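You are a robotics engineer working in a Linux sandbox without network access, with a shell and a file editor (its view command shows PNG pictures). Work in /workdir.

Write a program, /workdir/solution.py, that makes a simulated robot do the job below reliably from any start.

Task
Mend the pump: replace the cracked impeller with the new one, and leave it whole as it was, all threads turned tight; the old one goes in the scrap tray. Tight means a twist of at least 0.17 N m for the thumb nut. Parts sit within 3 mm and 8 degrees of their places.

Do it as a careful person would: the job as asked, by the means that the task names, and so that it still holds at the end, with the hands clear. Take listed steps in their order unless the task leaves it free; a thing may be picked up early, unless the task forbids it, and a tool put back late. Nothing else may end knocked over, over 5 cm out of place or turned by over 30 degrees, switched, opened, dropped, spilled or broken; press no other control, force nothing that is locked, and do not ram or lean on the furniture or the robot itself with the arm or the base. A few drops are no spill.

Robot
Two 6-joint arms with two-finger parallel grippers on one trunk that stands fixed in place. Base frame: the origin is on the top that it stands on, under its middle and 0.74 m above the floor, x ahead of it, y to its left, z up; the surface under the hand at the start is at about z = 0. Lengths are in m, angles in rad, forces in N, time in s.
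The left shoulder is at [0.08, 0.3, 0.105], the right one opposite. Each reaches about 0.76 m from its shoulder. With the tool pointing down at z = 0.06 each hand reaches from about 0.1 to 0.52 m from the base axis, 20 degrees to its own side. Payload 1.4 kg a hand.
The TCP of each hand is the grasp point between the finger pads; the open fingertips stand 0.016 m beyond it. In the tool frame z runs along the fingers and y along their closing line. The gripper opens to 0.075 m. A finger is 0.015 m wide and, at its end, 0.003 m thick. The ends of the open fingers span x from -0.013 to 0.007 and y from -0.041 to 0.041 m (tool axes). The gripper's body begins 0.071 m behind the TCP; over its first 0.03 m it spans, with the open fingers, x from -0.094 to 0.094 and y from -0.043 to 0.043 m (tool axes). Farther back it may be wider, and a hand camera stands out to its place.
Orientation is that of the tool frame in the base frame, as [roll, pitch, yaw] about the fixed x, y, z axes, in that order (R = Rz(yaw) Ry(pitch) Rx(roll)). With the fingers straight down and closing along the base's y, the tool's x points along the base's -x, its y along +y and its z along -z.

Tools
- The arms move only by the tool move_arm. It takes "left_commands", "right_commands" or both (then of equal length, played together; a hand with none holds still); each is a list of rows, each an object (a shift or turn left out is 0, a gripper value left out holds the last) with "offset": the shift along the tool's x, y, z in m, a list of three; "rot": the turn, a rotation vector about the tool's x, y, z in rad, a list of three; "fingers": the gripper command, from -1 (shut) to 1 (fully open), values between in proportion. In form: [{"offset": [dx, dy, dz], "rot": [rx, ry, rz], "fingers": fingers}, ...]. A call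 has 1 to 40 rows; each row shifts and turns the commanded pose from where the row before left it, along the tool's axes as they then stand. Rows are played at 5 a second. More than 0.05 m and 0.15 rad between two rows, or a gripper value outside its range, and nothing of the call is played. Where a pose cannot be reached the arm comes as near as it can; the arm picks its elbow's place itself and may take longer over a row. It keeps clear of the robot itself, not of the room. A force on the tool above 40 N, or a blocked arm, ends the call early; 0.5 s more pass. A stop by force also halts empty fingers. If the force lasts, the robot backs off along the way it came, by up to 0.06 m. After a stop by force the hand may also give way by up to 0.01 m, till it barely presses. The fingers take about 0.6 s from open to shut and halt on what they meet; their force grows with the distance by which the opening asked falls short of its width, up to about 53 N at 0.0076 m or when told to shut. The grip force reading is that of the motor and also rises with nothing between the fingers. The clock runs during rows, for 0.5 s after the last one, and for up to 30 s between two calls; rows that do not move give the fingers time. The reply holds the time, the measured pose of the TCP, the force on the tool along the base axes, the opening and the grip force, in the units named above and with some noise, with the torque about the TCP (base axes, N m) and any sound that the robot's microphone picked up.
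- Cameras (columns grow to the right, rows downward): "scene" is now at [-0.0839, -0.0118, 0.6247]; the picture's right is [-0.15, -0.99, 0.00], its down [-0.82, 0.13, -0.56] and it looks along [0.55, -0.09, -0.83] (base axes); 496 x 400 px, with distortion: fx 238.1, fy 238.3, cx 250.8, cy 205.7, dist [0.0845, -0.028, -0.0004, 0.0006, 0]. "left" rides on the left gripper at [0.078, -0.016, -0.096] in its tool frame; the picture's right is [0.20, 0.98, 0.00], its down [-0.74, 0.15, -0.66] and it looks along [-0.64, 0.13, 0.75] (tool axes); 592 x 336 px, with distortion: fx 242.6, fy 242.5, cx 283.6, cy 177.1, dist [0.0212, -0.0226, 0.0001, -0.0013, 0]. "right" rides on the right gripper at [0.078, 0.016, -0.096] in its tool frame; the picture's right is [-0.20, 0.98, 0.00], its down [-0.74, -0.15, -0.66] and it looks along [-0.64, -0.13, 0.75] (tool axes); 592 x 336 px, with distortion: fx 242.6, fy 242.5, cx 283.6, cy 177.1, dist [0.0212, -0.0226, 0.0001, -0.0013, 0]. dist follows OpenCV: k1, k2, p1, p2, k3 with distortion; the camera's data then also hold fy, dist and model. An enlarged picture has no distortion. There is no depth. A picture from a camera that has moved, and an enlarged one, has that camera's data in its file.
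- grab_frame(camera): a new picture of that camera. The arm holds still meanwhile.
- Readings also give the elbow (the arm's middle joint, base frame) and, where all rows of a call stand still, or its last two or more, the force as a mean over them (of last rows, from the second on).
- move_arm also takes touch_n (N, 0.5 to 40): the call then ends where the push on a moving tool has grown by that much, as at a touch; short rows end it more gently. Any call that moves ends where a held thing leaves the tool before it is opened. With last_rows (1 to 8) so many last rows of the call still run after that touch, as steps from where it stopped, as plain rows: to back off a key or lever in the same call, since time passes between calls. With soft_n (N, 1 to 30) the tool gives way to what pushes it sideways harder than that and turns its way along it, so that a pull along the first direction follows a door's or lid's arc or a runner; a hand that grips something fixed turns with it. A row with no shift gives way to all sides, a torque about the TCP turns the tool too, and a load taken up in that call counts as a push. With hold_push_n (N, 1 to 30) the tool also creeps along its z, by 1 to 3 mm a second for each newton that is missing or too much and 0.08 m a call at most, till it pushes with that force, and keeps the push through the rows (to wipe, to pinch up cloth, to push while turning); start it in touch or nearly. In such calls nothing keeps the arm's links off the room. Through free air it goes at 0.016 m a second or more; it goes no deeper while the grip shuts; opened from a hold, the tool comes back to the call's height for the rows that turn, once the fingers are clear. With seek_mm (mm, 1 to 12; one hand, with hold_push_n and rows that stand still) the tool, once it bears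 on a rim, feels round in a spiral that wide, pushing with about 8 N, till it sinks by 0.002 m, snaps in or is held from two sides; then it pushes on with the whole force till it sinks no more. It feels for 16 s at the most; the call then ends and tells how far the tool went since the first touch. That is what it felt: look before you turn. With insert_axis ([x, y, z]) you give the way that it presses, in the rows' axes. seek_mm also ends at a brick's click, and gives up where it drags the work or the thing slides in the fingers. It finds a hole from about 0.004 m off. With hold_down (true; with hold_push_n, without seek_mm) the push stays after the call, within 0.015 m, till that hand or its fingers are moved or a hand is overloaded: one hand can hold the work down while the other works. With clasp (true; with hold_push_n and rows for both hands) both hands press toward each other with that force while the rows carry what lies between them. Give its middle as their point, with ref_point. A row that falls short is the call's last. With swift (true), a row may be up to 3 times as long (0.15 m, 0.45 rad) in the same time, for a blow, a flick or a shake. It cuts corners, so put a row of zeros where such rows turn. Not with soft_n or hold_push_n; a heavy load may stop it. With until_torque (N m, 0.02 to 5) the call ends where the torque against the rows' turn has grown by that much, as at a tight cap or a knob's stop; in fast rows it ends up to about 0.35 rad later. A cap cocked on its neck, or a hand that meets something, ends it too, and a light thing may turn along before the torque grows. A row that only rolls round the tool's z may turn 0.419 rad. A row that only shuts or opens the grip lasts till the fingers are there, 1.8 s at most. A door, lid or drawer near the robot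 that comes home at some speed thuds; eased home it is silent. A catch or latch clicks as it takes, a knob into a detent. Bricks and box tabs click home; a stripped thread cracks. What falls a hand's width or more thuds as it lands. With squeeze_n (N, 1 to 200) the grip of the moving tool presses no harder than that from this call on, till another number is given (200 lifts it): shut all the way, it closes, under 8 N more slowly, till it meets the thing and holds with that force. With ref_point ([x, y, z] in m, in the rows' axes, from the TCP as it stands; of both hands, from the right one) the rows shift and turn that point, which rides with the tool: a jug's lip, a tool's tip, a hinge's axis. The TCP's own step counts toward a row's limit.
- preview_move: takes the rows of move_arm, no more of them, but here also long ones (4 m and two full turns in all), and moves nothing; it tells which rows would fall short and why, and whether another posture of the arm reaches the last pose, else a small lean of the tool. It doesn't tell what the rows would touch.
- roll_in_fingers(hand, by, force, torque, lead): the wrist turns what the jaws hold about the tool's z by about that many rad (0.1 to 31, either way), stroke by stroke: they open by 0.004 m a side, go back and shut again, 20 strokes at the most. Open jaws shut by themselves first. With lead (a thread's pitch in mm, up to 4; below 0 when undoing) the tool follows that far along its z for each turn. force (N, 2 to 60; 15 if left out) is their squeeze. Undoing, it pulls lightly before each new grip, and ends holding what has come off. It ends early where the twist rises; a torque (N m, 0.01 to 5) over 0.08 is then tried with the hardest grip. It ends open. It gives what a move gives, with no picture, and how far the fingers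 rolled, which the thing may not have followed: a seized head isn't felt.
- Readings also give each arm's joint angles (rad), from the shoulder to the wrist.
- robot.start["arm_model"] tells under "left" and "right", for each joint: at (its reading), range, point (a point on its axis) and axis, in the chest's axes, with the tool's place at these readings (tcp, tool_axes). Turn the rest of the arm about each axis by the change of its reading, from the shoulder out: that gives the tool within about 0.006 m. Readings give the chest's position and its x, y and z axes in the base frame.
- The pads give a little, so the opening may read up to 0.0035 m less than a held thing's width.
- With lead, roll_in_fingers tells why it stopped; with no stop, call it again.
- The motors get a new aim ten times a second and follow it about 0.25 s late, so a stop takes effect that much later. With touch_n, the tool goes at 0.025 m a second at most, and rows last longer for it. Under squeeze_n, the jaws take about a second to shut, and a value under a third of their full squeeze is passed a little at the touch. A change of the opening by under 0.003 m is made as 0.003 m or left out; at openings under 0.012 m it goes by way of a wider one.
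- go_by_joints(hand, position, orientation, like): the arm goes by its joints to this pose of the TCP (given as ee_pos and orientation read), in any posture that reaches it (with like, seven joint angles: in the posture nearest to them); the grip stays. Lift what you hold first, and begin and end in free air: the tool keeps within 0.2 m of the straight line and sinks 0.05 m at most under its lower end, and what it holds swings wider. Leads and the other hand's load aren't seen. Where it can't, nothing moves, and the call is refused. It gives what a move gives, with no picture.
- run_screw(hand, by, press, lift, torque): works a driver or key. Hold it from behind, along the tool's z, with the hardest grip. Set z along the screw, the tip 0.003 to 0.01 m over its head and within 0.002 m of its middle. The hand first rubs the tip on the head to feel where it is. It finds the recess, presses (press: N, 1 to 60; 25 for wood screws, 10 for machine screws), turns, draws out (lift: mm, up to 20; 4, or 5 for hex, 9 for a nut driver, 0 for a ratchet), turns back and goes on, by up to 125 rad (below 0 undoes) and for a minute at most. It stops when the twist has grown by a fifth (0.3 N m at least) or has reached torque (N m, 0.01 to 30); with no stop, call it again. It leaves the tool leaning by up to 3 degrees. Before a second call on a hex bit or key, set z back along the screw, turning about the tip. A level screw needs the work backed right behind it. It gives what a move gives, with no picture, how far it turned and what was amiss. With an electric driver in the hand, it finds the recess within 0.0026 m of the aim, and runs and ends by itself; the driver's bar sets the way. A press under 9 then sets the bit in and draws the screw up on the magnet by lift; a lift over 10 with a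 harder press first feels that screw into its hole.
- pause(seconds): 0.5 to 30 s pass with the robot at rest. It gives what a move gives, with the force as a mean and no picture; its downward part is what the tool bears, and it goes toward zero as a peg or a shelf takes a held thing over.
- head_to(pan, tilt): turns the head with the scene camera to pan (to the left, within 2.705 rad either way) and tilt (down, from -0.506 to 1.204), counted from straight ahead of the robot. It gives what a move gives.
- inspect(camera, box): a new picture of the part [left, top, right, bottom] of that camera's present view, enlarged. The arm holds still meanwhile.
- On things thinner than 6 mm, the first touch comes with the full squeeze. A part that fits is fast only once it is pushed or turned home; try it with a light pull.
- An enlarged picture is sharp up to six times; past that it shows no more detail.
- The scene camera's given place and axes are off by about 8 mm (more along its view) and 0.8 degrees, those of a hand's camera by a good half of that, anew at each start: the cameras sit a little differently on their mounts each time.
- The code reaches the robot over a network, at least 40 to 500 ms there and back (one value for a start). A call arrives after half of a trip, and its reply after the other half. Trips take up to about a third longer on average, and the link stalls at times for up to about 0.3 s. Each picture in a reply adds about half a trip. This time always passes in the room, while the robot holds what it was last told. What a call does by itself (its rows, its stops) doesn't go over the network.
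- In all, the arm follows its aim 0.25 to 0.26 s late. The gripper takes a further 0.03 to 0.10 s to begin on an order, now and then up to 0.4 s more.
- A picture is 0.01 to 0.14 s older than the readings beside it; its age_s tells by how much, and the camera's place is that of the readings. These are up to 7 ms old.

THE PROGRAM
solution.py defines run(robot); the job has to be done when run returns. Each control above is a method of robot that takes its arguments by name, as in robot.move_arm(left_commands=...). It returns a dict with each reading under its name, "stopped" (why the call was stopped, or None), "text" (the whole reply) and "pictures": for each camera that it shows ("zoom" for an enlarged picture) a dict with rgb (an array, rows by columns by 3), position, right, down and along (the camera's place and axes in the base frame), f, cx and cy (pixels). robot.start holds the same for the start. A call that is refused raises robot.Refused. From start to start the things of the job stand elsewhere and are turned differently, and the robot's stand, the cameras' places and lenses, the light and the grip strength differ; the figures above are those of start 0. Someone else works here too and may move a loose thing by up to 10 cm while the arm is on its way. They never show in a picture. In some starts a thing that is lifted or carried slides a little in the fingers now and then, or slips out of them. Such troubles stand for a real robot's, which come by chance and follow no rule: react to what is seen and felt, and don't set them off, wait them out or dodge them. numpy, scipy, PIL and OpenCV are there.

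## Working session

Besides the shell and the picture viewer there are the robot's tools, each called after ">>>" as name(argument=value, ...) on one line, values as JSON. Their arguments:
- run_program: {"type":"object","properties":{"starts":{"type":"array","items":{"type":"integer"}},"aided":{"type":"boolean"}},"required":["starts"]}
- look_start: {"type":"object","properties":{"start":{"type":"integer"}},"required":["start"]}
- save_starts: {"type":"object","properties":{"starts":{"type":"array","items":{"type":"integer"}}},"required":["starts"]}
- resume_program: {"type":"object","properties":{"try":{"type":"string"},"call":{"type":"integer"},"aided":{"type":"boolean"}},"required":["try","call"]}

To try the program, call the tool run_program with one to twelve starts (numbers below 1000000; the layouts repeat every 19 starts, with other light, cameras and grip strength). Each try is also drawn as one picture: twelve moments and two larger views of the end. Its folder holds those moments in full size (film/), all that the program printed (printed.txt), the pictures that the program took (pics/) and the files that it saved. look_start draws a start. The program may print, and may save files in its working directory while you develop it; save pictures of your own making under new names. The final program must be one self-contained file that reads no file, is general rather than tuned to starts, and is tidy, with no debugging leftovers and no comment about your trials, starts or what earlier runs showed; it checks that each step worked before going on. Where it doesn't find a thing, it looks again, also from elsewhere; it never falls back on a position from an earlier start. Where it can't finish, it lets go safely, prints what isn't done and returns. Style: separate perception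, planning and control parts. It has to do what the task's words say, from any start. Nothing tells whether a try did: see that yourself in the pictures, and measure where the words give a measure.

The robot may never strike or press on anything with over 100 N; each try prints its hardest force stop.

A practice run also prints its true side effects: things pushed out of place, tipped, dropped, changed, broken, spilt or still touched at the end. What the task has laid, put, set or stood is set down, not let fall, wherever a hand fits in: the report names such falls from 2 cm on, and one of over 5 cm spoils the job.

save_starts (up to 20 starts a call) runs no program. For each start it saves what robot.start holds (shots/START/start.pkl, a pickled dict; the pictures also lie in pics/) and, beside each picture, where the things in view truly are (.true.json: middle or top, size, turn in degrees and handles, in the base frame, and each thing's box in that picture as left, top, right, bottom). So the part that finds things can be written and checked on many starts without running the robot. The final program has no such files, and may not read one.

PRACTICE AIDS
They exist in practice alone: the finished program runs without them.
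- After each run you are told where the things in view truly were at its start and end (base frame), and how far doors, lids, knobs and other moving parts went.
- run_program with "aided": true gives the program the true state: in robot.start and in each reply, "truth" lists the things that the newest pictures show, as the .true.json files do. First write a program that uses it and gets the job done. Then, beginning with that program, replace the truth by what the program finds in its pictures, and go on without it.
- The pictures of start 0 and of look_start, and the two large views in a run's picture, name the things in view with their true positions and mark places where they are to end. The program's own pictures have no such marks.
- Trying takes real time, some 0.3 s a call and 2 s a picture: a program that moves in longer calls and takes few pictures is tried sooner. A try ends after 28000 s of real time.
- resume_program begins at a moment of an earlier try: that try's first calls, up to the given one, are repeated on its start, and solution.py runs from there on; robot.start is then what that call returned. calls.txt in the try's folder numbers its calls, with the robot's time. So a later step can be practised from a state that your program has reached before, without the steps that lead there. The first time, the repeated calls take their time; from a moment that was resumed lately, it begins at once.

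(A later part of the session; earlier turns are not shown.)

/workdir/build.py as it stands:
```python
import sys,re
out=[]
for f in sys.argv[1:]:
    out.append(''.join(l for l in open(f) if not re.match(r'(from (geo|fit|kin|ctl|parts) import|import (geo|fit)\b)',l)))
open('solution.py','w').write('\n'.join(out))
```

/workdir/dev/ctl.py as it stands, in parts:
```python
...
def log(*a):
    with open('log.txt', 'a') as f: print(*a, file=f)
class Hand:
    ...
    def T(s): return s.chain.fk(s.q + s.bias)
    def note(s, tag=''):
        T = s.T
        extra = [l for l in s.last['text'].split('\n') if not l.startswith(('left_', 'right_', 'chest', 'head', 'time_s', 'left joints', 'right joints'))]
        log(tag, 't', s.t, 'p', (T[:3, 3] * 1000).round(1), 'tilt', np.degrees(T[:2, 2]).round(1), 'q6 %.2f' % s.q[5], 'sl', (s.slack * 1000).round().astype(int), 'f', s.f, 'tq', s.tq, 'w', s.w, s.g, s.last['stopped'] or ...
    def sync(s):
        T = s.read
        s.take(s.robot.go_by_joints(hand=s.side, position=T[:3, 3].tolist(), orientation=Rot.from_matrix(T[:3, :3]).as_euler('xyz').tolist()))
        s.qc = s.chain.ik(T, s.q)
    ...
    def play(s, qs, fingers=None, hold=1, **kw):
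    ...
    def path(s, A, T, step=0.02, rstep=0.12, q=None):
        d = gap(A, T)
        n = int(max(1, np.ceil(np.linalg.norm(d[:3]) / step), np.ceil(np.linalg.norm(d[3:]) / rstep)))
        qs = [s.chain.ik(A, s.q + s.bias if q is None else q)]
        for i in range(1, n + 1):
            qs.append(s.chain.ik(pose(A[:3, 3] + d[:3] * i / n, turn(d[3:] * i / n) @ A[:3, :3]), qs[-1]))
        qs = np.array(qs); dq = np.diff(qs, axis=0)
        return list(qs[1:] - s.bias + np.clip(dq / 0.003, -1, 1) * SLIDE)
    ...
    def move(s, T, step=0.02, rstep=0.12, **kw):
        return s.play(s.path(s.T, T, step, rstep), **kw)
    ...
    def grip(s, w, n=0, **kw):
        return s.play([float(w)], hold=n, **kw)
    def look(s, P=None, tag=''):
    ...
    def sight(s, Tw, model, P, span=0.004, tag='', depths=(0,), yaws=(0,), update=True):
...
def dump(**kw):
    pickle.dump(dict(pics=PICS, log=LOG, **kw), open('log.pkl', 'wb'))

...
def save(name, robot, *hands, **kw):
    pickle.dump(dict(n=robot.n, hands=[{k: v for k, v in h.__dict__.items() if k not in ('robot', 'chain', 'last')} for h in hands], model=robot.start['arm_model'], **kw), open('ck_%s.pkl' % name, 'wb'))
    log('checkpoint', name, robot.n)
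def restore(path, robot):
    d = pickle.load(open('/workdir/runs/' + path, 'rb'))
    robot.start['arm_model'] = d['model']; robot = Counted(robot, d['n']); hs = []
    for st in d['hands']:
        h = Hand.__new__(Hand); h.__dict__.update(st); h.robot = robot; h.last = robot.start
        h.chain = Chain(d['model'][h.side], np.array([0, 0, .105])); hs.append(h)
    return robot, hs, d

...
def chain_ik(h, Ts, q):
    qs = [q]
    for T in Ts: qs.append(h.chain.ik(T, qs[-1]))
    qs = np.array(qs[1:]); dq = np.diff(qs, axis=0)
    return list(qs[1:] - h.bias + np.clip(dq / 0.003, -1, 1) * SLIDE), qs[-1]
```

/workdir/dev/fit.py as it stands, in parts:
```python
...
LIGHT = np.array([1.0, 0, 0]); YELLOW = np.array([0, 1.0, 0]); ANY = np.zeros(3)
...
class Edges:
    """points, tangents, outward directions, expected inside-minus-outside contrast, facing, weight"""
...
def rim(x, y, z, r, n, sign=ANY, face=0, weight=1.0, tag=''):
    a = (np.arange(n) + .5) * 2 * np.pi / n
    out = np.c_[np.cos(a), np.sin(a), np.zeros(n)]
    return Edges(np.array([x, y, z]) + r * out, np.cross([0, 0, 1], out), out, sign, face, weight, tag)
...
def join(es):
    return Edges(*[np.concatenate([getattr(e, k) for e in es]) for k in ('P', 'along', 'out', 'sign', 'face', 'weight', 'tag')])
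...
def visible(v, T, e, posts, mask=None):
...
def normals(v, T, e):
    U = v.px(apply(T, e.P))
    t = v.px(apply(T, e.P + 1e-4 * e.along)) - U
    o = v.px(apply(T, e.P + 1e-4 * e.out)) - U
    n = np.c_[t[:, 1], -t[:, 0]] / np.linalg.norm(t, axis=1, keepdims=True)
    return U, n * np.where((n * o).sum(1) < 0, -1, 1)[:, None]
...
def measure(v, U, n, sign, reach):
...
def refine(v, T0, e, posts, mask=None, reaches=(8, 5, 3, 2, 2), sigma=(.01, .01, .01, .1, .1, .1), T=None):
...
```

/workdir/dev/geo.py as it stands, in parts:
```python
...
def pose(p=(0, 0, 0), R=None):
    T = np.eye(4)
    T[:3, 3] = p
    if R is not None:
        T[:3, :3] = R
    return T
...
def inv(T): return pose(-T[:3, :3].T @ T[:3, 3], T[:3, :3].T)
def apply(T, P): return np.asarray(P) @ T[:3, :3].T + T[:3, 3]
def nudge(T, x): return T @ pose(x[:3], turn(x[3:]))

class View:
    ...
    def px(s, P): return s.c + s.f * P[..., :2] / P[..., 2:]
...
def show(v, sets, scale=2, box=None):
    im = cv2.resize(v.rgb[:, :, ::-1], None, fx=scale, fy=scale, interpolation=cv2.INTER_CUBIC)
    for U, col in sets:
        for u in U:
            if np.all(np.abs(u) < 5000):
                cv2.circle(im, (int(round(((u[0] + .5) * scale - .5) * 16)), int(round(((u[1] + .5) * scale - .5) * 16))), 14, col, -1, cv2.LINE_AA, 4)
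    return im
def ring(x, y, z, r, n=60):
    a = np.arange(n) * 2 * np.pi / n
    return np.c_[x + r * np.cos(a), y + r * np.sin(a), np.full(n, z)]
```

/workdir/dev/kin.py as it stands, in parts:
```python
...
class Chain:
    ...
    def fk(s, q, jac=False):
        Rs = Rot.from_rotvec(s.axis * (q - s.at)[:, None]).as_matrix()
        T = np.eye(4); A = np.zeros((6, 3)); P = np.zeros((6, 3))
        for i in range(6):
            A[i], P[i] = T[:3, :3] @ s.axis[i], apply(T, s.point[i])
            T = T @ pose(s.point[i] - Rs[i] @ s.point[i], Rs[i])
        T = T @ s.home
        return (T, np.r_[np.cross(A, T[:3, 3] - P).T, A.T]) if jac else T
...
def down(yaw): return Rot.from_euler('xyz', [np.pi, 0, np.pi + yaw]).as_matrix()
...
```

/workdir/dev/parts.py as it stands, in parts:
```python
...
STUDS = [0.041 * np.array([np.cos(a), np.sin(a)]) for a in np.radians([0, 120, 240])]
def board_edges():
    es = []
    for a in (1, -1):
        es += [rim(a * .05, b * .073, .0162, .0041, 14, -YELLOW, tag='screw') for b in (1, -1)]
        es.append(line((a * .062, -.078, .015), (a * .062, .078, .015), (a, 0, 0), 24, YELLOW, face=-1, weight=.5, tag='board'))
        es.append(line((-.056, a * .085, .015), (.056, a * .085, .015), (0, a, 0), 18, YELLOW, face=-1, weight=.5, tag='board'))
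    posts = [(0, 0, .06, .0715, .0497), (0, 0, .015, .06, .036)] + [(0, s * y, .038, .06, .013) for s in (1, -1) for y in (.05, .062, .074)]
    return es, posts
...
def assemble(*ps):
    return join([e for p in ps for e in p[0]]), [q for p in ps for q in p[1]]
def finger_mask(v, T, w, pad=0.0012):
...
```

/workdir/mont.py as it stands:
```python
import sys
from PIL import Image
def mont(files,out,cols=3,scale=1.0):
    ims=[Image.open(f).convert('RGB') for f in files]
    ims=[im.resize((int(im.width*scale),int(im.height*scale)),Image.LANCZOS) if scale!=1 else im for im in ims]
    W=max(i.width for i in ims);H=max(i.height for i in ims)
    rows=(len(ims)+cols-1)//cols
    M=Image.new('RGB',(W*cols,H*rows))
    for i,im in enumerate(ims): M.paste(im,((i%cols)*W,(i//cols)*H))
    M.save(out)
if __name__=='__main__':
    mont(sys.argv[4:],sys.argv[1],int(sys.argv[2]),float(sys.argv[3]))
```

View /tmp/m.png

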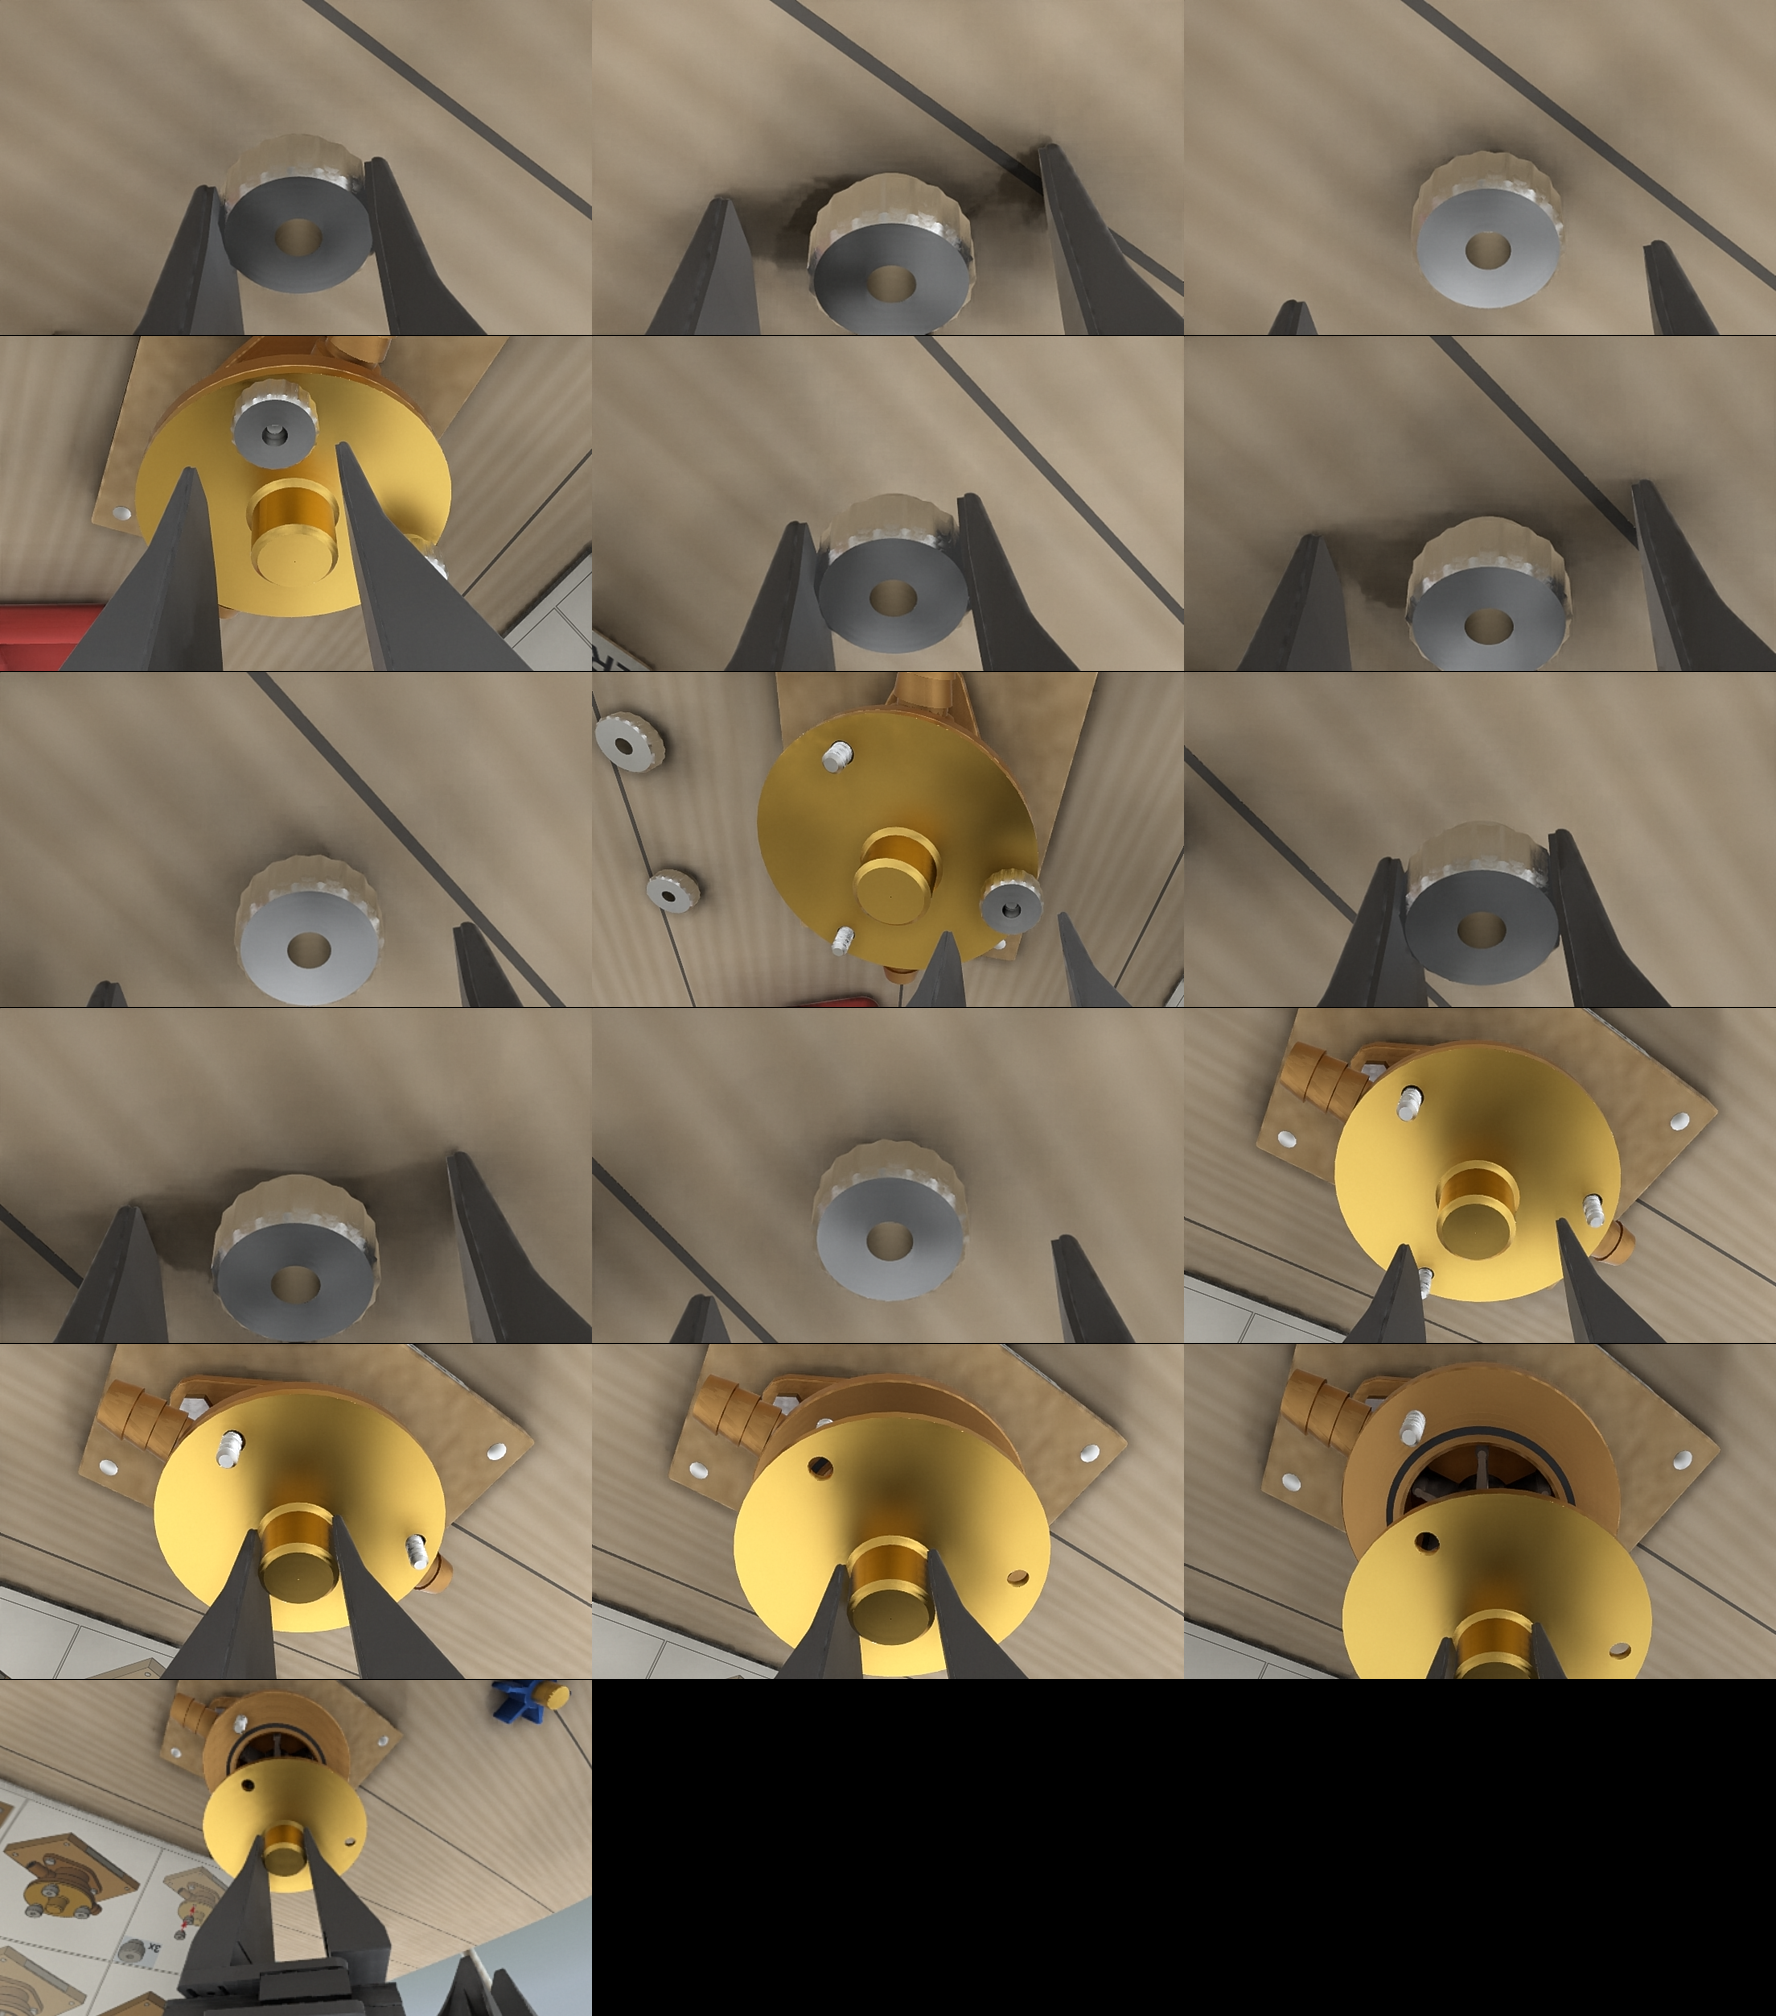

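```bash
cd /workdir; cat > /tmp/e.py <<'E'
def run(robot):
  robot, (h,), d = restore('012_start0/ck_coverup.pkl', robot)
  try:
    Tp = pose([.33, -.048, 0]); C = Tp[:3, 3]
    box = np.vstack([ring(0, 0, .05, .06, 12), ring(0, 0, .09, .05, 12)])
    def go(p0, p1, y0, y1, **kw):
        n = int(max(np.ceil(abs(y1 - y0) / .3), np.ceil(np.linalg.norm(np.array(p1) - p0) / .04), 1))
        Ts = [pose(np.array(p0) + (np.array(p1) - p0) * i / n, down(y0 + (y1 - y0) * i / n)) for i in range(n + 1)]
        qs, q = chain_ik(h, Ts, h.q + h.bias); h.play(qs, swift=True, **kw)
    az = d['yaw']; h.sync()
    S = np.array([.43, -.19, 0]); S = np.array([.215, -.03, 0])
    S = np.array([.40, -.18, 0])
    ys = np.arctan2(S[1] + .3, S[0] - .06)
    go(h.T[:3, 3], S + [0, 0, .125], az, ys); h.note('over')
    go(h.T[:3, 3], S + [0, 0, .04], ys, ys); h.note('low')
    h.move(pose(S + [0, 0, .018], down(ys)), step=.005); h.note('touch')
    h.move(pose([0, 0, .0005]) @ h.T); h.note('relax')
    h.grip(.05); h.note('open')
    go(h.T[:3, 3], S + [0, 0, .06], ys, ys); h.look(ring(*S, .06), tag='cover')
    go(h.T[:3, 3], S + [0, 0, .125], ys, ys)
    yaw = ys
    for y in (az - 1.8, az - .9, az, az + .9, az + 1.8):
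        go(h.T[:3, 3], C + [0, 0, .125] + .015 * down(y)[:, 0], yaw, y); yaw = y; h.note()
        h.look(apply(Tp, box), tag='open')
    log([t for t in h.last['truth'] if 'imp' in t['name']])
    robot.grab_frame(camera='scene')
    robot.inspect(camera='scene', box=[190, 160, 300, 250])
    save('open', robot, h, yaw=yaw)
  finally:
    dump(bias=h.bias, mount=h.mount)
E
python build.py dev/geo.py dev/kin.py dev/fit.py dev/parts.py dev/ctl.py /tmp/e.py
```

```text
(no output)
```

>>> resume_program(try="012_start0", call=130, aided=true)

```text
start 0: the program ran to its end; ended at 315 s after 21 calls; force stops 0; side effects: none; picture: runs/013_start0/film.png
truly, at the start (base frame, m): new impeller middle [0.19, 0.096, 0.019], turned 63.0 degrees; pump cover middle [0.33, -0.048, 0.085], turned -90.0 degrees; thumb nut middle [0.371, -0.048, 0.084], turned -90.0 degrees; thumb nut middle [0.309, -0.012, 0.084], turned -90.0 degrees; thumb nut middle [0.31, -0.084, 0.084], turned -90.0 degrees; scrap top [0.282, -0.261, 0.004], turned -67.0 degrees; scrap tray middle [0.282, -0.261, 0.014], turned -67.0 degrees; pump leaflet middle [0.601, -0.173, 0.133], turned -90.0 degrees
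truly, at the end (base frame, m): new impeller middle [0.19, 0.096, 0.019], turned 63.0 degrees; pump cover middle [0.401, -0.184, 0.013], turned -114.0 degrees; thumb nut middle [0.148, -0.096, 0.008], turned -7.0 degrees; thumb nut middle [0.202, -0.05, 0.008], turned -45.0 degrees; thumb nut middle [0.201, -0.127, 0.008], turned -22.0 degrees; cracked impeller middle [0.33, -0.048, 0.069], turned -90.0 degrees; scrap top [0.282, -0.261, 0.004], turned -67.0 degrees; scrap tray middle [0.282, -0.261, 0.014], turned -67.0 degrees; pump leaflet middle [0.601, -0.173, 0.133], turned -90.0 degrees
```

```bash
cd /workdir; cat runs/013_start0/log.txt | cut -c1-230 ; ls runs/013_start0/pics | grep png; python mont.py /tmp/m.png 3 1 $(ls runs/013_start0/pics/*.png | tail -8)
```

```text
over t 298.4 p [ 406.  -181.2  117.4] tilt [-0.4 -0.4] q6 -0.00 sl [  0 -40  22   2  -5   0] f [ 4.6  1.1 -1.7] tq [-0.02  0.02 -0.02] w 0.0255 37.2 
low t 299.6 p [ 399.7 -181.3   34.6] tilt [-0.4 -0.4] q6 0.01 sl [ 6  0 -1  5 -5  3] f [-1.3  0.7 -2.3] tq [-0.03  0.    0.01] w 0.0255 36.7 
touch t 301.2 p [ 399.3 -181.4   20.7] tilt [-0.2 -0.3] q6 0.01 sl [  2  13  13 -18  -7  -7] f [2.8 0.2 4.5] tq [-0.15  0.07 -0.02] w 0.0255 37.1 
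relax t 302.2 p [ 399.1 -181.7   21.1] tilt [-0.2 -0.4] q6 0.01 sl [ 0 -3 -2  1 -2  0] f [ 0.6  0.5 -1.2] tq [0.02 0.01 0.02] w 0.0255 36.5 
open t 303.3 p [ 399.1 -181.9   21. ] tilt [-0.2 -0.4] q6 0.01 sl [ 0 -3 -3  2 -2  0] f [2.  0.5 0. ] tq [-0.03 -0.04  0.02] w 0.0504 0.1 
 t 307.5 p [319.7 -36.2 125. ] tilt [-0.   0.1] q6 1.72 sl [ 4  2 -9  0  2 10] f [4.8 2.9 1.9] tq [-0.05  0.03  0.03] w 0.0504 0.1 
 t 309.3 p [313.5 -46.5 125. ] tilt [-0.1  0. ] q6 0.85 sl [  4  17 -18   8   1  -9] f [-1.7 -1.2 -1.3] tq [ 0.   -0.03 -0.01] w 0.0504 0.0 
 t 310.9 p [318.1 -58.5 124.9] tilt [-0.  -0.1] q6 0.01 sl [  4  11 -11   3  -1 -10] f [-1.5 -2.6 -1.9] tq [ 0.01 -0.02  0.  ] w 0.0504 0.0 
 t 312.4 p [330.7 -61.3 124. ] tilt [-0.1 -0.3] q6 -0.83 sl [  0 -18  14  -9  -3 -12] f [0.9 1.5 0.4] tq [-0.01 -0.02 -0.03] w 0.0504 0.1 
 t 314.0 p [343.2 -56.2 124. ] tilt [-0.1 -0.2] q6 -1.72 sl [ -4 -15  10  -5  -1  -7] f [1.2 2.4 1.3] tq [-0.06  0.   -0.07] w 0.0504 0.0 
[{'name': 'new impeller', 'centre': [0.19, 0.096, 0.019], 'size': [0.055, 0.048, 0.039], 'yaw': 63.0, 'tilt': 0, 'foot_top_z': [0.0, 0.039]}, {'name': 'cracked impeller', 'centre': [0.33, -0.048, 0.069], 'size': [0.055, 0.048, 0.0
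checkpoint open 151
166_zoom.png
175_zoom.png
178_zoom.png
180_zoom.png
182_zoom.png
184_zoom.png
186_zoom.png
187_scene.png
188_zoom.png
```

View /tmp/m.png

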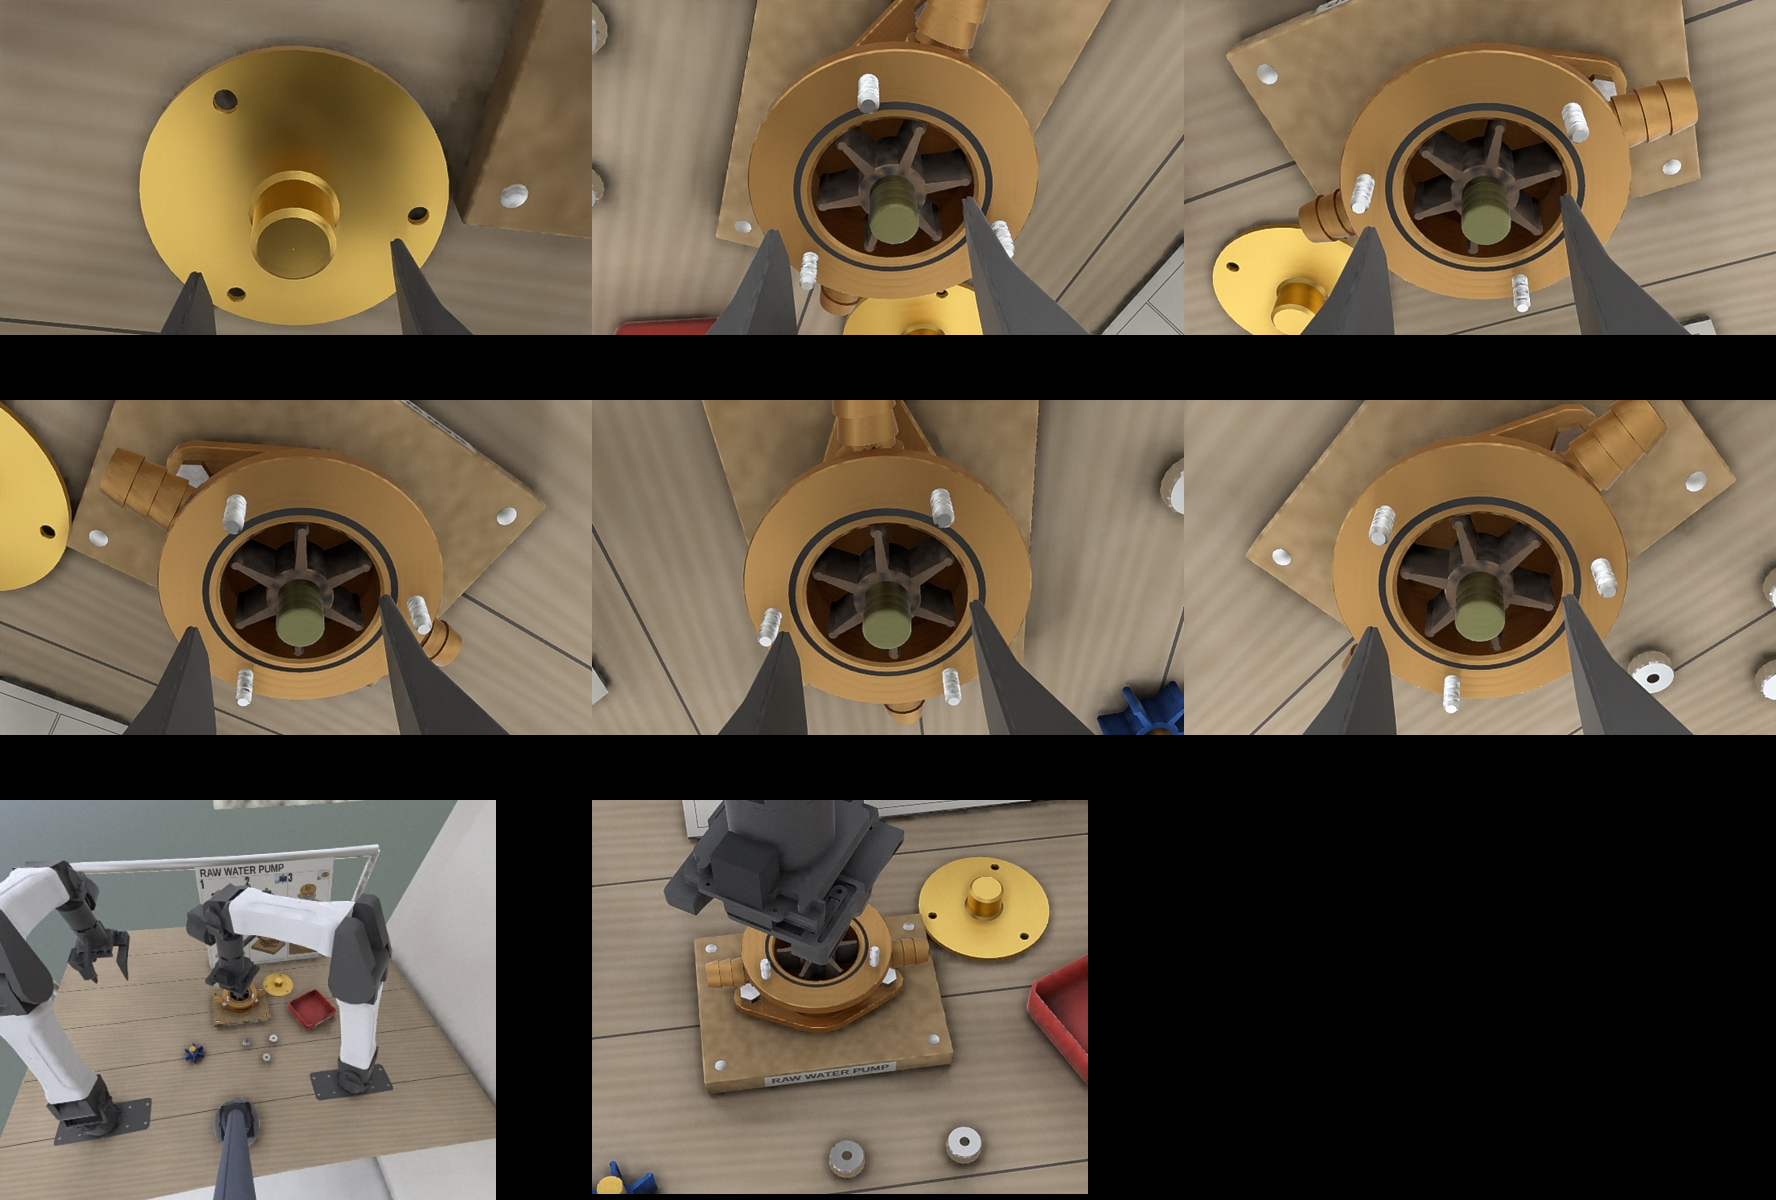

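```bash
cd /workdir; cat > dev/bundle.py <<'E'
from parts import *
import pickle
def bundle(views, T0s, model, p0, masks=None, reaches=(6, 4, 3, 2, 2), fixed=False):
    keys = list(p0); p = np.array([p0[k] for k in keys]); Ts = list(T0s)
    masks = masks or [None] * len(views)
    for reach in reaches:
        e, posts = model(dict(zip(keys, p)))
        obs = []
        for v, T, m in zip(views, Ts, masks):
            idx = Edges(e.P, e.along, e.out, e.sign, e.face, np.arange(len(e.P)), e.tag)
            ev = visible(v, T, idx, posts, m); i = ev.weight.astype(int)
            U, n = normals(v, T, ev); off, w = measure(v, U, n, ev.sign, reach)
            obs.append((i, U + off[:, None] * n, n, np.sqrt(w * e.weight[i])))
        def res(x):
            e, _ = model(dict(zip(keys, x[:len(p)]))); out = []
            for j, (v, T, (i, g, n, w)) in enumerate(zip(views, Ts, obs)):
                d = x[len(p) + 6 * j:][:6]
                out.append(w * ((g - v.px(apply(nudge(T, d), e.P[i]))) * n).sum(1)); out.append(d * (1e5 if fixed else 1))
            return np.concatenate(out)
        s = least_squares(res, np.r_[p, np.zeros(6 * len(views))], loss='cauchy', f_scale=.2 * reach, x_scale=.001)
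        p = s.x[:len(p)]; Ts = [nudge(T, s.x[len(p) + 6 * j:][:6]) for j, T in enumerate(Ts)]
    print('rms', np.median(np.abs(s.fun)), {k: round(float(x) * 1000, 2) for k, x in zip(keys, p)})
    return dict(zip(keys, p)), Ts, obs
def draw(views, Ts, m, name, masks=None, cols=2, scale=1.5):
    ims = []
    for j, (v, T) in enumerate(zip(views, Ts)):
        ev = visible(v, T, m[0], m[1], masks[j] if masks else None)
        ims.append(show(v, [(v.px(apply(T, ev.P)), (0, 255, 0))], scale))
    H, W = max(i.shape[0] for i in ims), max(i.shape[1] for i in ims)
    ims = [np.pad(i, ((0, H - i.shape[0]), (0, W - i.shape[1]), (0, 0))) for i in ims]
    while len(ims) % cols: ims.append(ims[0] * 0)
    cv2.imwrite(name, np.vstack([np.hstack(ims[i:i + cols]) for i in range(0, len(ims), cols)]))
E
cat > /tmp/b.py <<'E'
import sys; sys.path.insert(0,'/workdir/dev')
from bundle import *
d = pickle.load(open('/workdir/runs/013_start0/log.pkl','rb'))
P = [p for p in d['pics'] if p['tag']=='open']
Tp = pose([.33,-.048,0])
views=[View(p['pic']) for p in P]; T0=[inv(p['T']@p['mount'])@Tp for p in P]
masks=[finger_mask(v,inv(p['mount']),p['w']) for v,p in zip(views,P)]
def model(p):
    es,posts=board_edges()
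    es+=[rim(0,0,.072,p['ro'],80,LIGHT*-1,tag='oo'),rim(0,0,.072,p['ri'],80,LIGHT,tag='oi'),rim(0,0,p['zb'],p['rb'],70,-LIGHT,tag='bore'),rim(0,0,p['zf'],p['rf'],100,YELLOW,face=-1,tag='fl')]
    es+=[rim(0,0,p['zs'],p['rs'],30,ANY,face=-1,tag='stem')]
    posts+=[(0,0,.072,p['zs']-.001,.007)]
    for s in STUDS:
        x,y=s*p['R']/.041
        es+=[rim(x,y,p['zt'],p['rt'],12,-YELLOW,face=-1,tag='tip'),rim(x,y,.072,p['rd'],12,-YELLOW,face=1,tag='foot')]
        posts+=[(x,y,.073,p['zt']-.001,.0022)]
    return join(es),posts
p0=dict(ro=.0345,ri=.0322,rb=.029,zb=.0715,rf=.05,zf=.072,zs=.088,rs=.0075,R=.041,zt=.085,rt=.0025,rd=.003)
m=model(p0)
T1=[refine(v,T,m[0],m[1],k)[0] for v,T,k in zip(views,T0,masks)]
p,Ts,obs=bundle(views,T1,model,p0,masks,reaches=(8,6,4,3,2,2))
draw(views[:4],Ts,model(p),'/tmp/m.png',masks)
for T,q in zip(Ts,P): print((apply(inv(q['T'])@Tp@inv(T)@inv(q['mount']),np.zeros(3))*1000).round(1))
print([t for t in P[-1]['truth'] or [] if 'crack' in t['name']])
E
python /tmp/b.py; grep -o "cracked.*" runs/013_start0/log.txt
```

```text
rms 0.12175040836558634 {'ro': 34.27, 'ri': 32.0, 'rb': 10765050.37, 'zb': 1226010.19, 'rf': 49.94, 'zf': 71.22, 'zs': 88.29, 'rs': 8.17, 'R': 41.0, 'zt': 86.9, 'rt': 2.92, 'rd': 3.02}
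[-0.8 -1.5 -1.1]
[-0.9 -1.2 -0.7]
[ 0.  -0.2 -0.5]
[-0.4  0.7 -0.1]
[-3.4  0.5 -0.8]
[{'name': 'cracked impeller', 'centre': [0.33, -0.048, 0.069], 'size': [0.055, 0.048, 0.039], 'yaw': -90.0, 'tilt': 0, 'foot_top_z': [0.05, 0.089]}]
cracked impeller', 'centre': [0.33, -0.048, 0.069], 'size': [0.055, 0.048, 0.039], 'yaw': -90.0, 'tilt': 0, 'foot_top_z': [0.05, 0.089]}]
```

View /tmp/m.png

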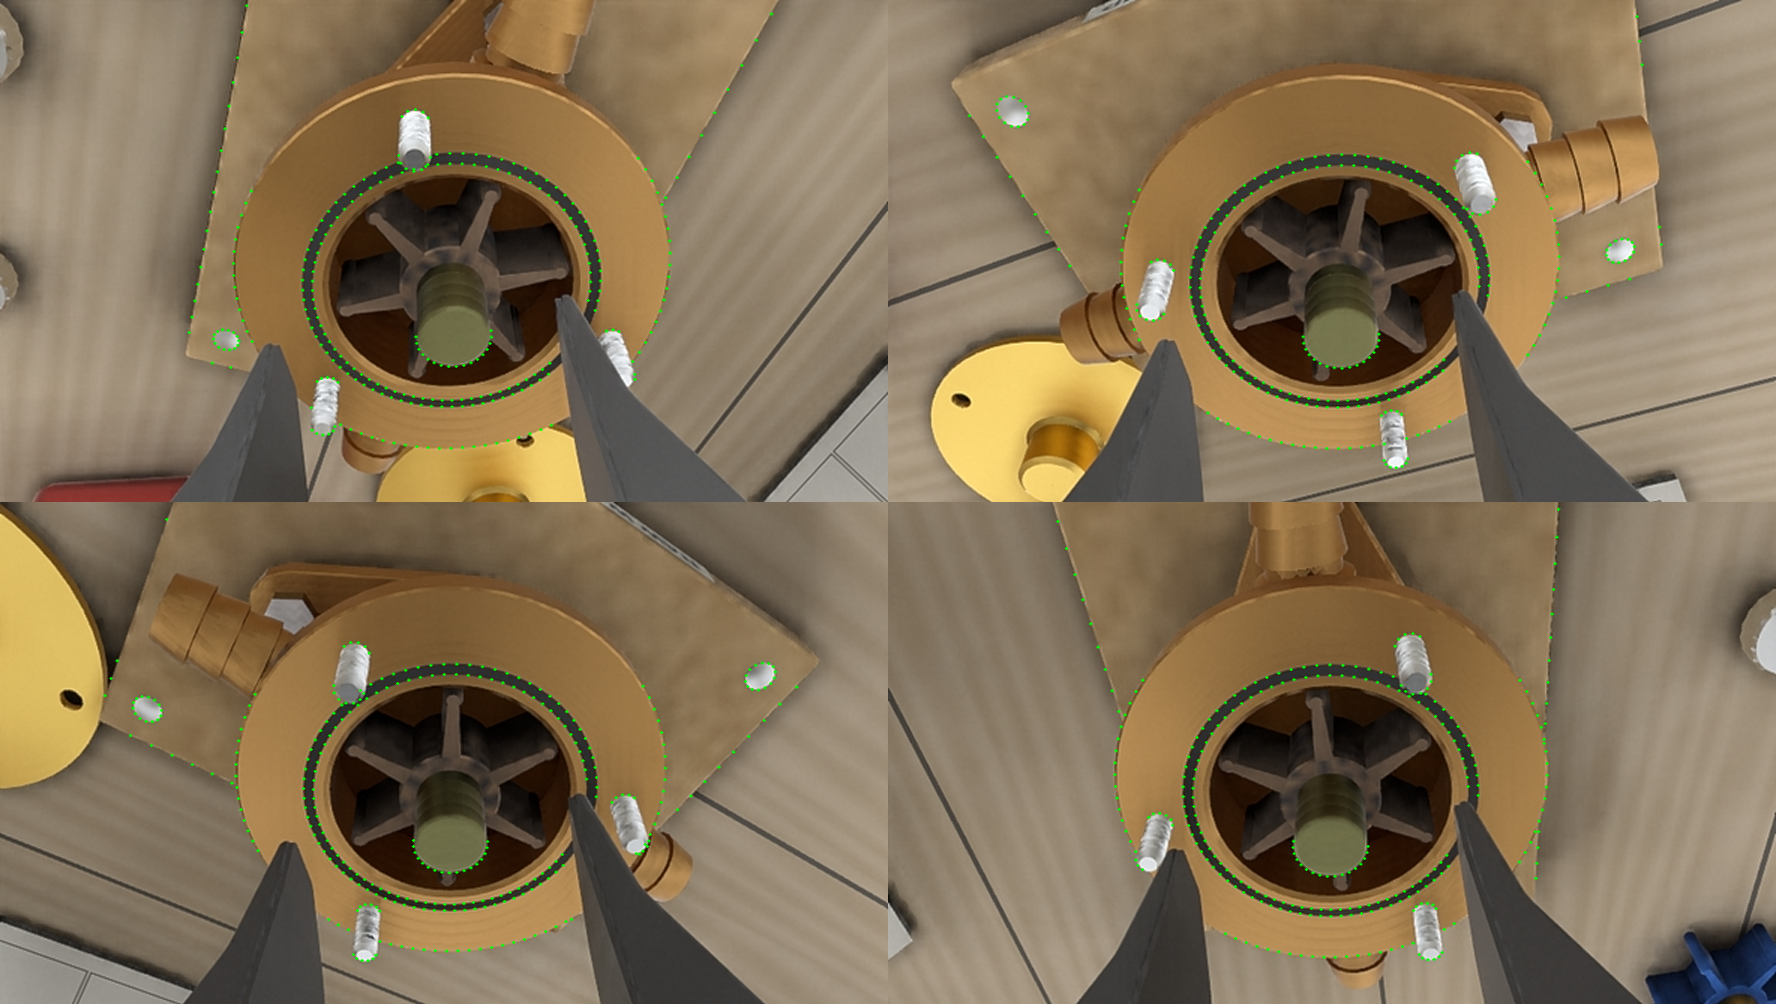

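```bash
cd /workdir
cat >> dev/parts.py <<'E'
def body_edges():
    es = [rim(0, 0, .072, .03427, 80, -LIGHT, tag='oo'), rim(0, 0, .072, .032, 80, LIGHT, tag='oi'), rim(0, 0, .0712, .04994, 100, YELLOW, face=-1, weight=.5, tag='fl')]
    posts = []
    for x, y in STUDS:
        es += [rim(x, y, .0869, .00292, 12, -YELLOW, face=-1, tag='tip'), rim(x, y, .072, .003, 12, -YELLOW, face=1, tag='foot')]
        posts += [(x, y, .073, .0859, .0022)]
    return es, posts
E
cat > /tmp/e.py <<'E'
def run(robot):
  robot, (h,), d = restore('013_start0/ck_open.pkl', robot)
  try:
    Tp = pose([.33, -.048, 0]); C = Tp[:3, 3]
    box = np.vstack([ring(0, 0, .05, .06, 12), ring(0, 0, .09, .05, 12)])
    def go(p0, p1, y0, y1, **kw):
        n = int(max(np.ceil(abs(y1 - y0) / .3), np.ceil(np.linalg.norm(np.array(p1) - p0) / .04), 1))
        Ts = [pose(np.array(p0) + (np.array(p1) - p0) * i / n, down(y0 + (y1 - y0) * i / n)) for i in range(n + 1)]
        qs, q = chain_ik(h, Ts, h.q + h.bias); h.play(qs, swift=True, **kw)
    yaw = d['yaw']; az = yaw - 1.8
    model = assemble(board_edges(), body_edges(), ([], [(0, 0, .07, .089, .008)]))
    go(h.T[:3, 3], C + [0, 0, .115], yaw, yaw, fingers=-.1)
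    h.sight(Tp, model, box, tag='old')
    h.move(pose(C + [0, 0, .092], down(yaw)), step=.007); h.note('down')
    h.grip(0, squeeze_n=40); h.note('grip')
    h.sight(Tp, model, box, tag='old')
    for z in (.097, .102, .107, .112, .12, .13, .145):
        h.play(chain_ik(h, [h.chain.fk(h.qc + h.bias), pose(C + [0, 0, z], down(yaw))], h.q + h.bias)[0]); h.note('pull')
    h.look(apply(Tp, box), tag='pulled')
    h.look(apply(h.T, np.vstack([ring(0, 0, .01, .03), ring(0, 0, .045, .035)])), tag='oldheld')
    S = np.array([.282, -.261, 0]); ys = .2
    go(h.T[:3, 3], S + [0, 0, .14], yaw, ys); h.note('over')
    h.look(tag='tray')
    go(h.T[:3, 3], S + [0, 0, .06], ys, ys); h.note('low')
    h.move(pose(S + [0, 0, .042], down(ys)), step=.005); h.note('touch')
    h.move(pose([0, 0, .0005]) @ h.T); h.note('relax')
    h.grip(.05); h.note('open')
    go(h.T[:3, 3], S + [0, 0, .125], ys, ys); h.look(ring(*S, .08), tag='tray')
    yaw = ys
    for y in (az - 1.8, az - .6, az + .6, az + 1.8):
        go(h.T[:3, 3], C + [0, 0, .125] - .01 * down(y)[:, 0], yaw, y); yaw = y; h.note()
        h.look(apply(Tp, box), tag='empty')
    S = np.array([.19, .096, 0]); a2 = np.arctan2(S[1] + .3, S[0] - .06)
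    go(h.T[:3, 3], S + [0, 0, .12], yaw, a2 + 1.5); yaw = a2 + 1.5
    for y, z in ((a2 + 1.5, .1), (a2 + .5, .075), (a2 - .5, .075), (a2 - 1.7, .07)):
        go(h.T[:3, 3], S + [0, 0, z] + .01 * down(y)[:, 0], yaw, y); yaw = y; h.note()
        h.look(np.vstack([ring(*S, .04), ring(S[0], S[1], .04, .03)]), tag='new')
    save('empty', robot, h, yaw=yaw)
  finally:
    dump(bias=h.bias, mount=h.mount)
E
python build.py dev/geo.py dev/kin.py dev/fit.py dev/parts.py dev/ctl.py /tmp/e.py
```

```text
(no output)
```

>>> resume_program(try="013_start0", call=151, aided=true)

```text
start 0: the program ran to its end; ended at 352 s after 39 calls; force stops 0; side effects: none; picture: runs/014_start0/film.png
truly, at the start (base frame, m): new impeller middle [0.19, 0.096, 0.019], turned 63.0 degrees; pump cover middle [0.33, -0.048, 0.085], turned -90.0 degrees; thumb nut middle [0.371, -0.048, 0.084], turned -90.0 degrees; thumb nut middle [0.309, -0.012, 0.084], turned -90.0 degrees; thumb nut middle [0.31, -0.084, 0.084], turned -90.0 degrees; scrap top [0.282, -0.261, 0.004], turned -67.0 degrees; scrap tray middle [0.282, -0.261, 0.014], turned -67.0 degrees; pump leaflet middle [0.601, -0.173, 0.133], turned -90.0 degrees
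truly, at the end (base frame, m): new impeller middle [0.19, 0.096, 0.019], turned 63.0 degrees; pump cover middle [0.401, -0.184, 0.013], turned -114.0 degrees; thumb nut middle [0.148, -0.096, 0.008], turned -7.0 degrees; thumb nut middle [0.202, -0.05, 0.008], turned -45.0 degrees; thumb nut middle [0.201, -0.127, 0.008], turned -22.0 degrees; cracked impeller middle [0.279, -0.264, 0.023], turned 135.0 degrees; scrap top [0.282, -0.261, 0.004], turned -67.0 degrees; scrap tray middle [0.282, -0.261, 0.014], turned -67.0 degrees
```

```bash
cd /workdir; cat runs/014_start0/log.txt | cut -c1-230 ; python mont.py /tmp/m.png 3 1 $(ls runs/014_start0/pics/*.png | tail -13)
```

```text
sight old support 0.91 [-2.3  0.   0.4] [-0.3 -0.5 -0.3]
down t 317.3 p [329.5 -46.7  92.1] tilt [ 0.1 -0.3] q6 -1.69 sl [ -9   5  14  -9 -11 -12] f [-0.6  0.4  1.5] tq [ 0.02 -0.01 -0.02] w 0.0336 0.0 
grip t 318.8 p [328.3 -48.1  89. ] tilt [-0.2 -0.4] q6 -1.69 sl [ -7   6   0  -2  -8 -12] f [-0.7  1.5  1.6] tq [-0.02 -0.03 -0.03] w 0.0147 36.0 
sight old support 0.91 [0.2 1.3 0.6] [ 0.  -0.1  0.2]
pull t 320.0 p [328.1 -47.5  90.2] tilt [-0.1 -0.6] q6 -1.69 sl [ -6 -18 -24  20   3   2] f [-0.3 -0.9 -6.9] tq [ 0.01 -0.09  0.04] w 0.0147 36.2 
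pull t 321.0 p [328.3 -47.4  90.2] tilt [-0.8 -0.6] q6 -1.69 sl [ -5  -5 -32  29  -4  -8] f [-1.4 -0.8 -3.3] tq [-0.01 -0.08 -0.02] w 0.0147 35.6 
pull t 322.0 p [327.8 -47.2  91.8] tilt [-1.  -0.9] q6 -1.69 sl [  0 -31 -37  33  12   5] f [ -1.3  -2.5 -10.8] tq [-0.01 -0.08  0.04] w 0.0147 36.0 
pull t 323.0 p [328.5 -48.1  91.9] tilt [-1.8 -0.7] q6 -1.70 sl [ -1 -17 -47  42   7   2] f [-0.3 -1.9 -9.6] tq [-0.01 -0.06 -0.02] w 0.0147 36.1 
pull t 324.0 p [327.7 -47.  104.2] tilt [-1.7 -0.8] q6 -1.69 sl [  5 -36 -32  26  22   6] f [ 0.2 -2.2 -9.9] tq [ 0.07 -0.02  0.02] w 0.0147 36.0 
pull t 325.0 p [328.6 -47.3 104.2] tilt [-2.5 -1.2] q6 -1.70 sl [ -1 -30 -52  45  11  -2] f [ -1.9  -3.4 -12.2] tq [ 0.   -0.07 -0.01] w 0.0147 35.5 
pull t 326.1 p [328.8 -48.5 139.7] tilt [-0.7 -0.1] q6 -1.70 sl [  7 -12 -24  14  16  12] f [ 0.8  0.2 -0.8] tq [0.08 0.03 0.03] w 0.0147 35.9 
over t 328.8 p [ 282.4 -261.9  141.4] tilt [ 0.3 -0.1] q6 -0.03 sl [-4 -7 10 -2 -3 10] f [2.2 0.6 1.5] tq [ 0.01 -0.02  0.04] w 0.0147 35.7 
low t 330.4 p [ 280.9 -260.7   58.6] tilt [ 0.2 -0.2] q6 -0.03 sl [-2 15 -3  3 -3  0] f [-0.4  0.3  0.3] tq [0.05 0.02 0.  ] w 0.0147 35.4 
touch t 332.1 p [ 281.1 -260.9   41.8] tilt [ 0.1 -0.2] q6 -0.03 sl [-5 13  3 -4 -5 -3] f [-0.2  0.3  0.4] tq [-0.02  0.04  0.02] w 0.0147 35.2 
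relax t 333.1 p [ 280.7 -260.7   41.9] tilt [ 0.1 -0.2] q6 -0.03 sl [-1 -1 -6  5  0 -1] f [ 0.1 -0.5 -0.6] tq [-0.01 -0.03  0.05] w 0.0147 36.1 
open t 334.1 p [ 280.7 -260.6   42. ] tilt [ 0.1 -0.2] q6 -0.03 sl [-1 -1 -5  5  0 -1] f [ 0.7 -0.4 -0.2] tq [ 0.02 -0.01  0.01] w 0.0498 0.0 
 t 337.6 p [333.8 -54.7 122.1] tilt [-0.3  0. ] q6 1.65 sl [  0   6 -14  12   3   3] f [-1.9 -1.9 -1.3] tq [0.04 0.01 0.02] w 0.0498 0.0 
 t 339.6 p [338.9 -45.4 124.7] tilt [-0.3  0.1] q6 0.52 sl [ 3  7 -4  2  5 -7] f [-1.6 -2.3 -2.3] tq [ 0.    0.01 -0.03] w 0.0498 0.0 
 t 341.4 p [331.6 -36.1 122.8] tilt [-0.2 -0.2] q6 -0.53 sl [  1 -21  14  -7   1 -10] f [4.3 2.7 1.8] tq [ 0.01 -0.01 -0.04] w 0.0498 0.1 
 t 343.4 p [322.7 -40.7 125.3] tilt [-0.1  0. ] q6 -1.66 sl [  5 -19  20 -10   2  -6] f [1.5 1.5 1.8] tq [ 0.   -0.01 -0.07] w 0.0498 0.0 
 t 346.4 p [198.7  93.1  97.5] tilt [-0.2 -0.3] q6 -1.43 sl [ -6 -19  12  -7   2  -4] f [-0.1  4.3  1.7] tq [0.01 0.05 0.  ] w 0.0498 0.1 
 t 348.1 p [190.5  86.1  74.8] tilt [-0.2 -0.2] q6 -0.47 sl [-7  7 -4 -9  3  6] f [-1.4 -3.  -0.8] tq [0.01 0.   0.02] w 0.0498 0.1 
 t 349.9 p [182.6  89.1  70.1] tilt [-0.5 -0.6] q6 0.45 sl [ -4 -24  10  -6   4   7] f [1.3 3.7 0.3] tq [-0.03  0.02  0.06] w 0.0498 0.1 
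 t 351.7 p [181.4  99.7  67. ] tilt [-0.1 -0. ] q6 1.60 sl [  3 -11  -3   5   2  12] f [1.4 4.2 0.7] tq [-0.03  0.    0.02] w 0.0498 0.0 
checkpoint empty 190
```

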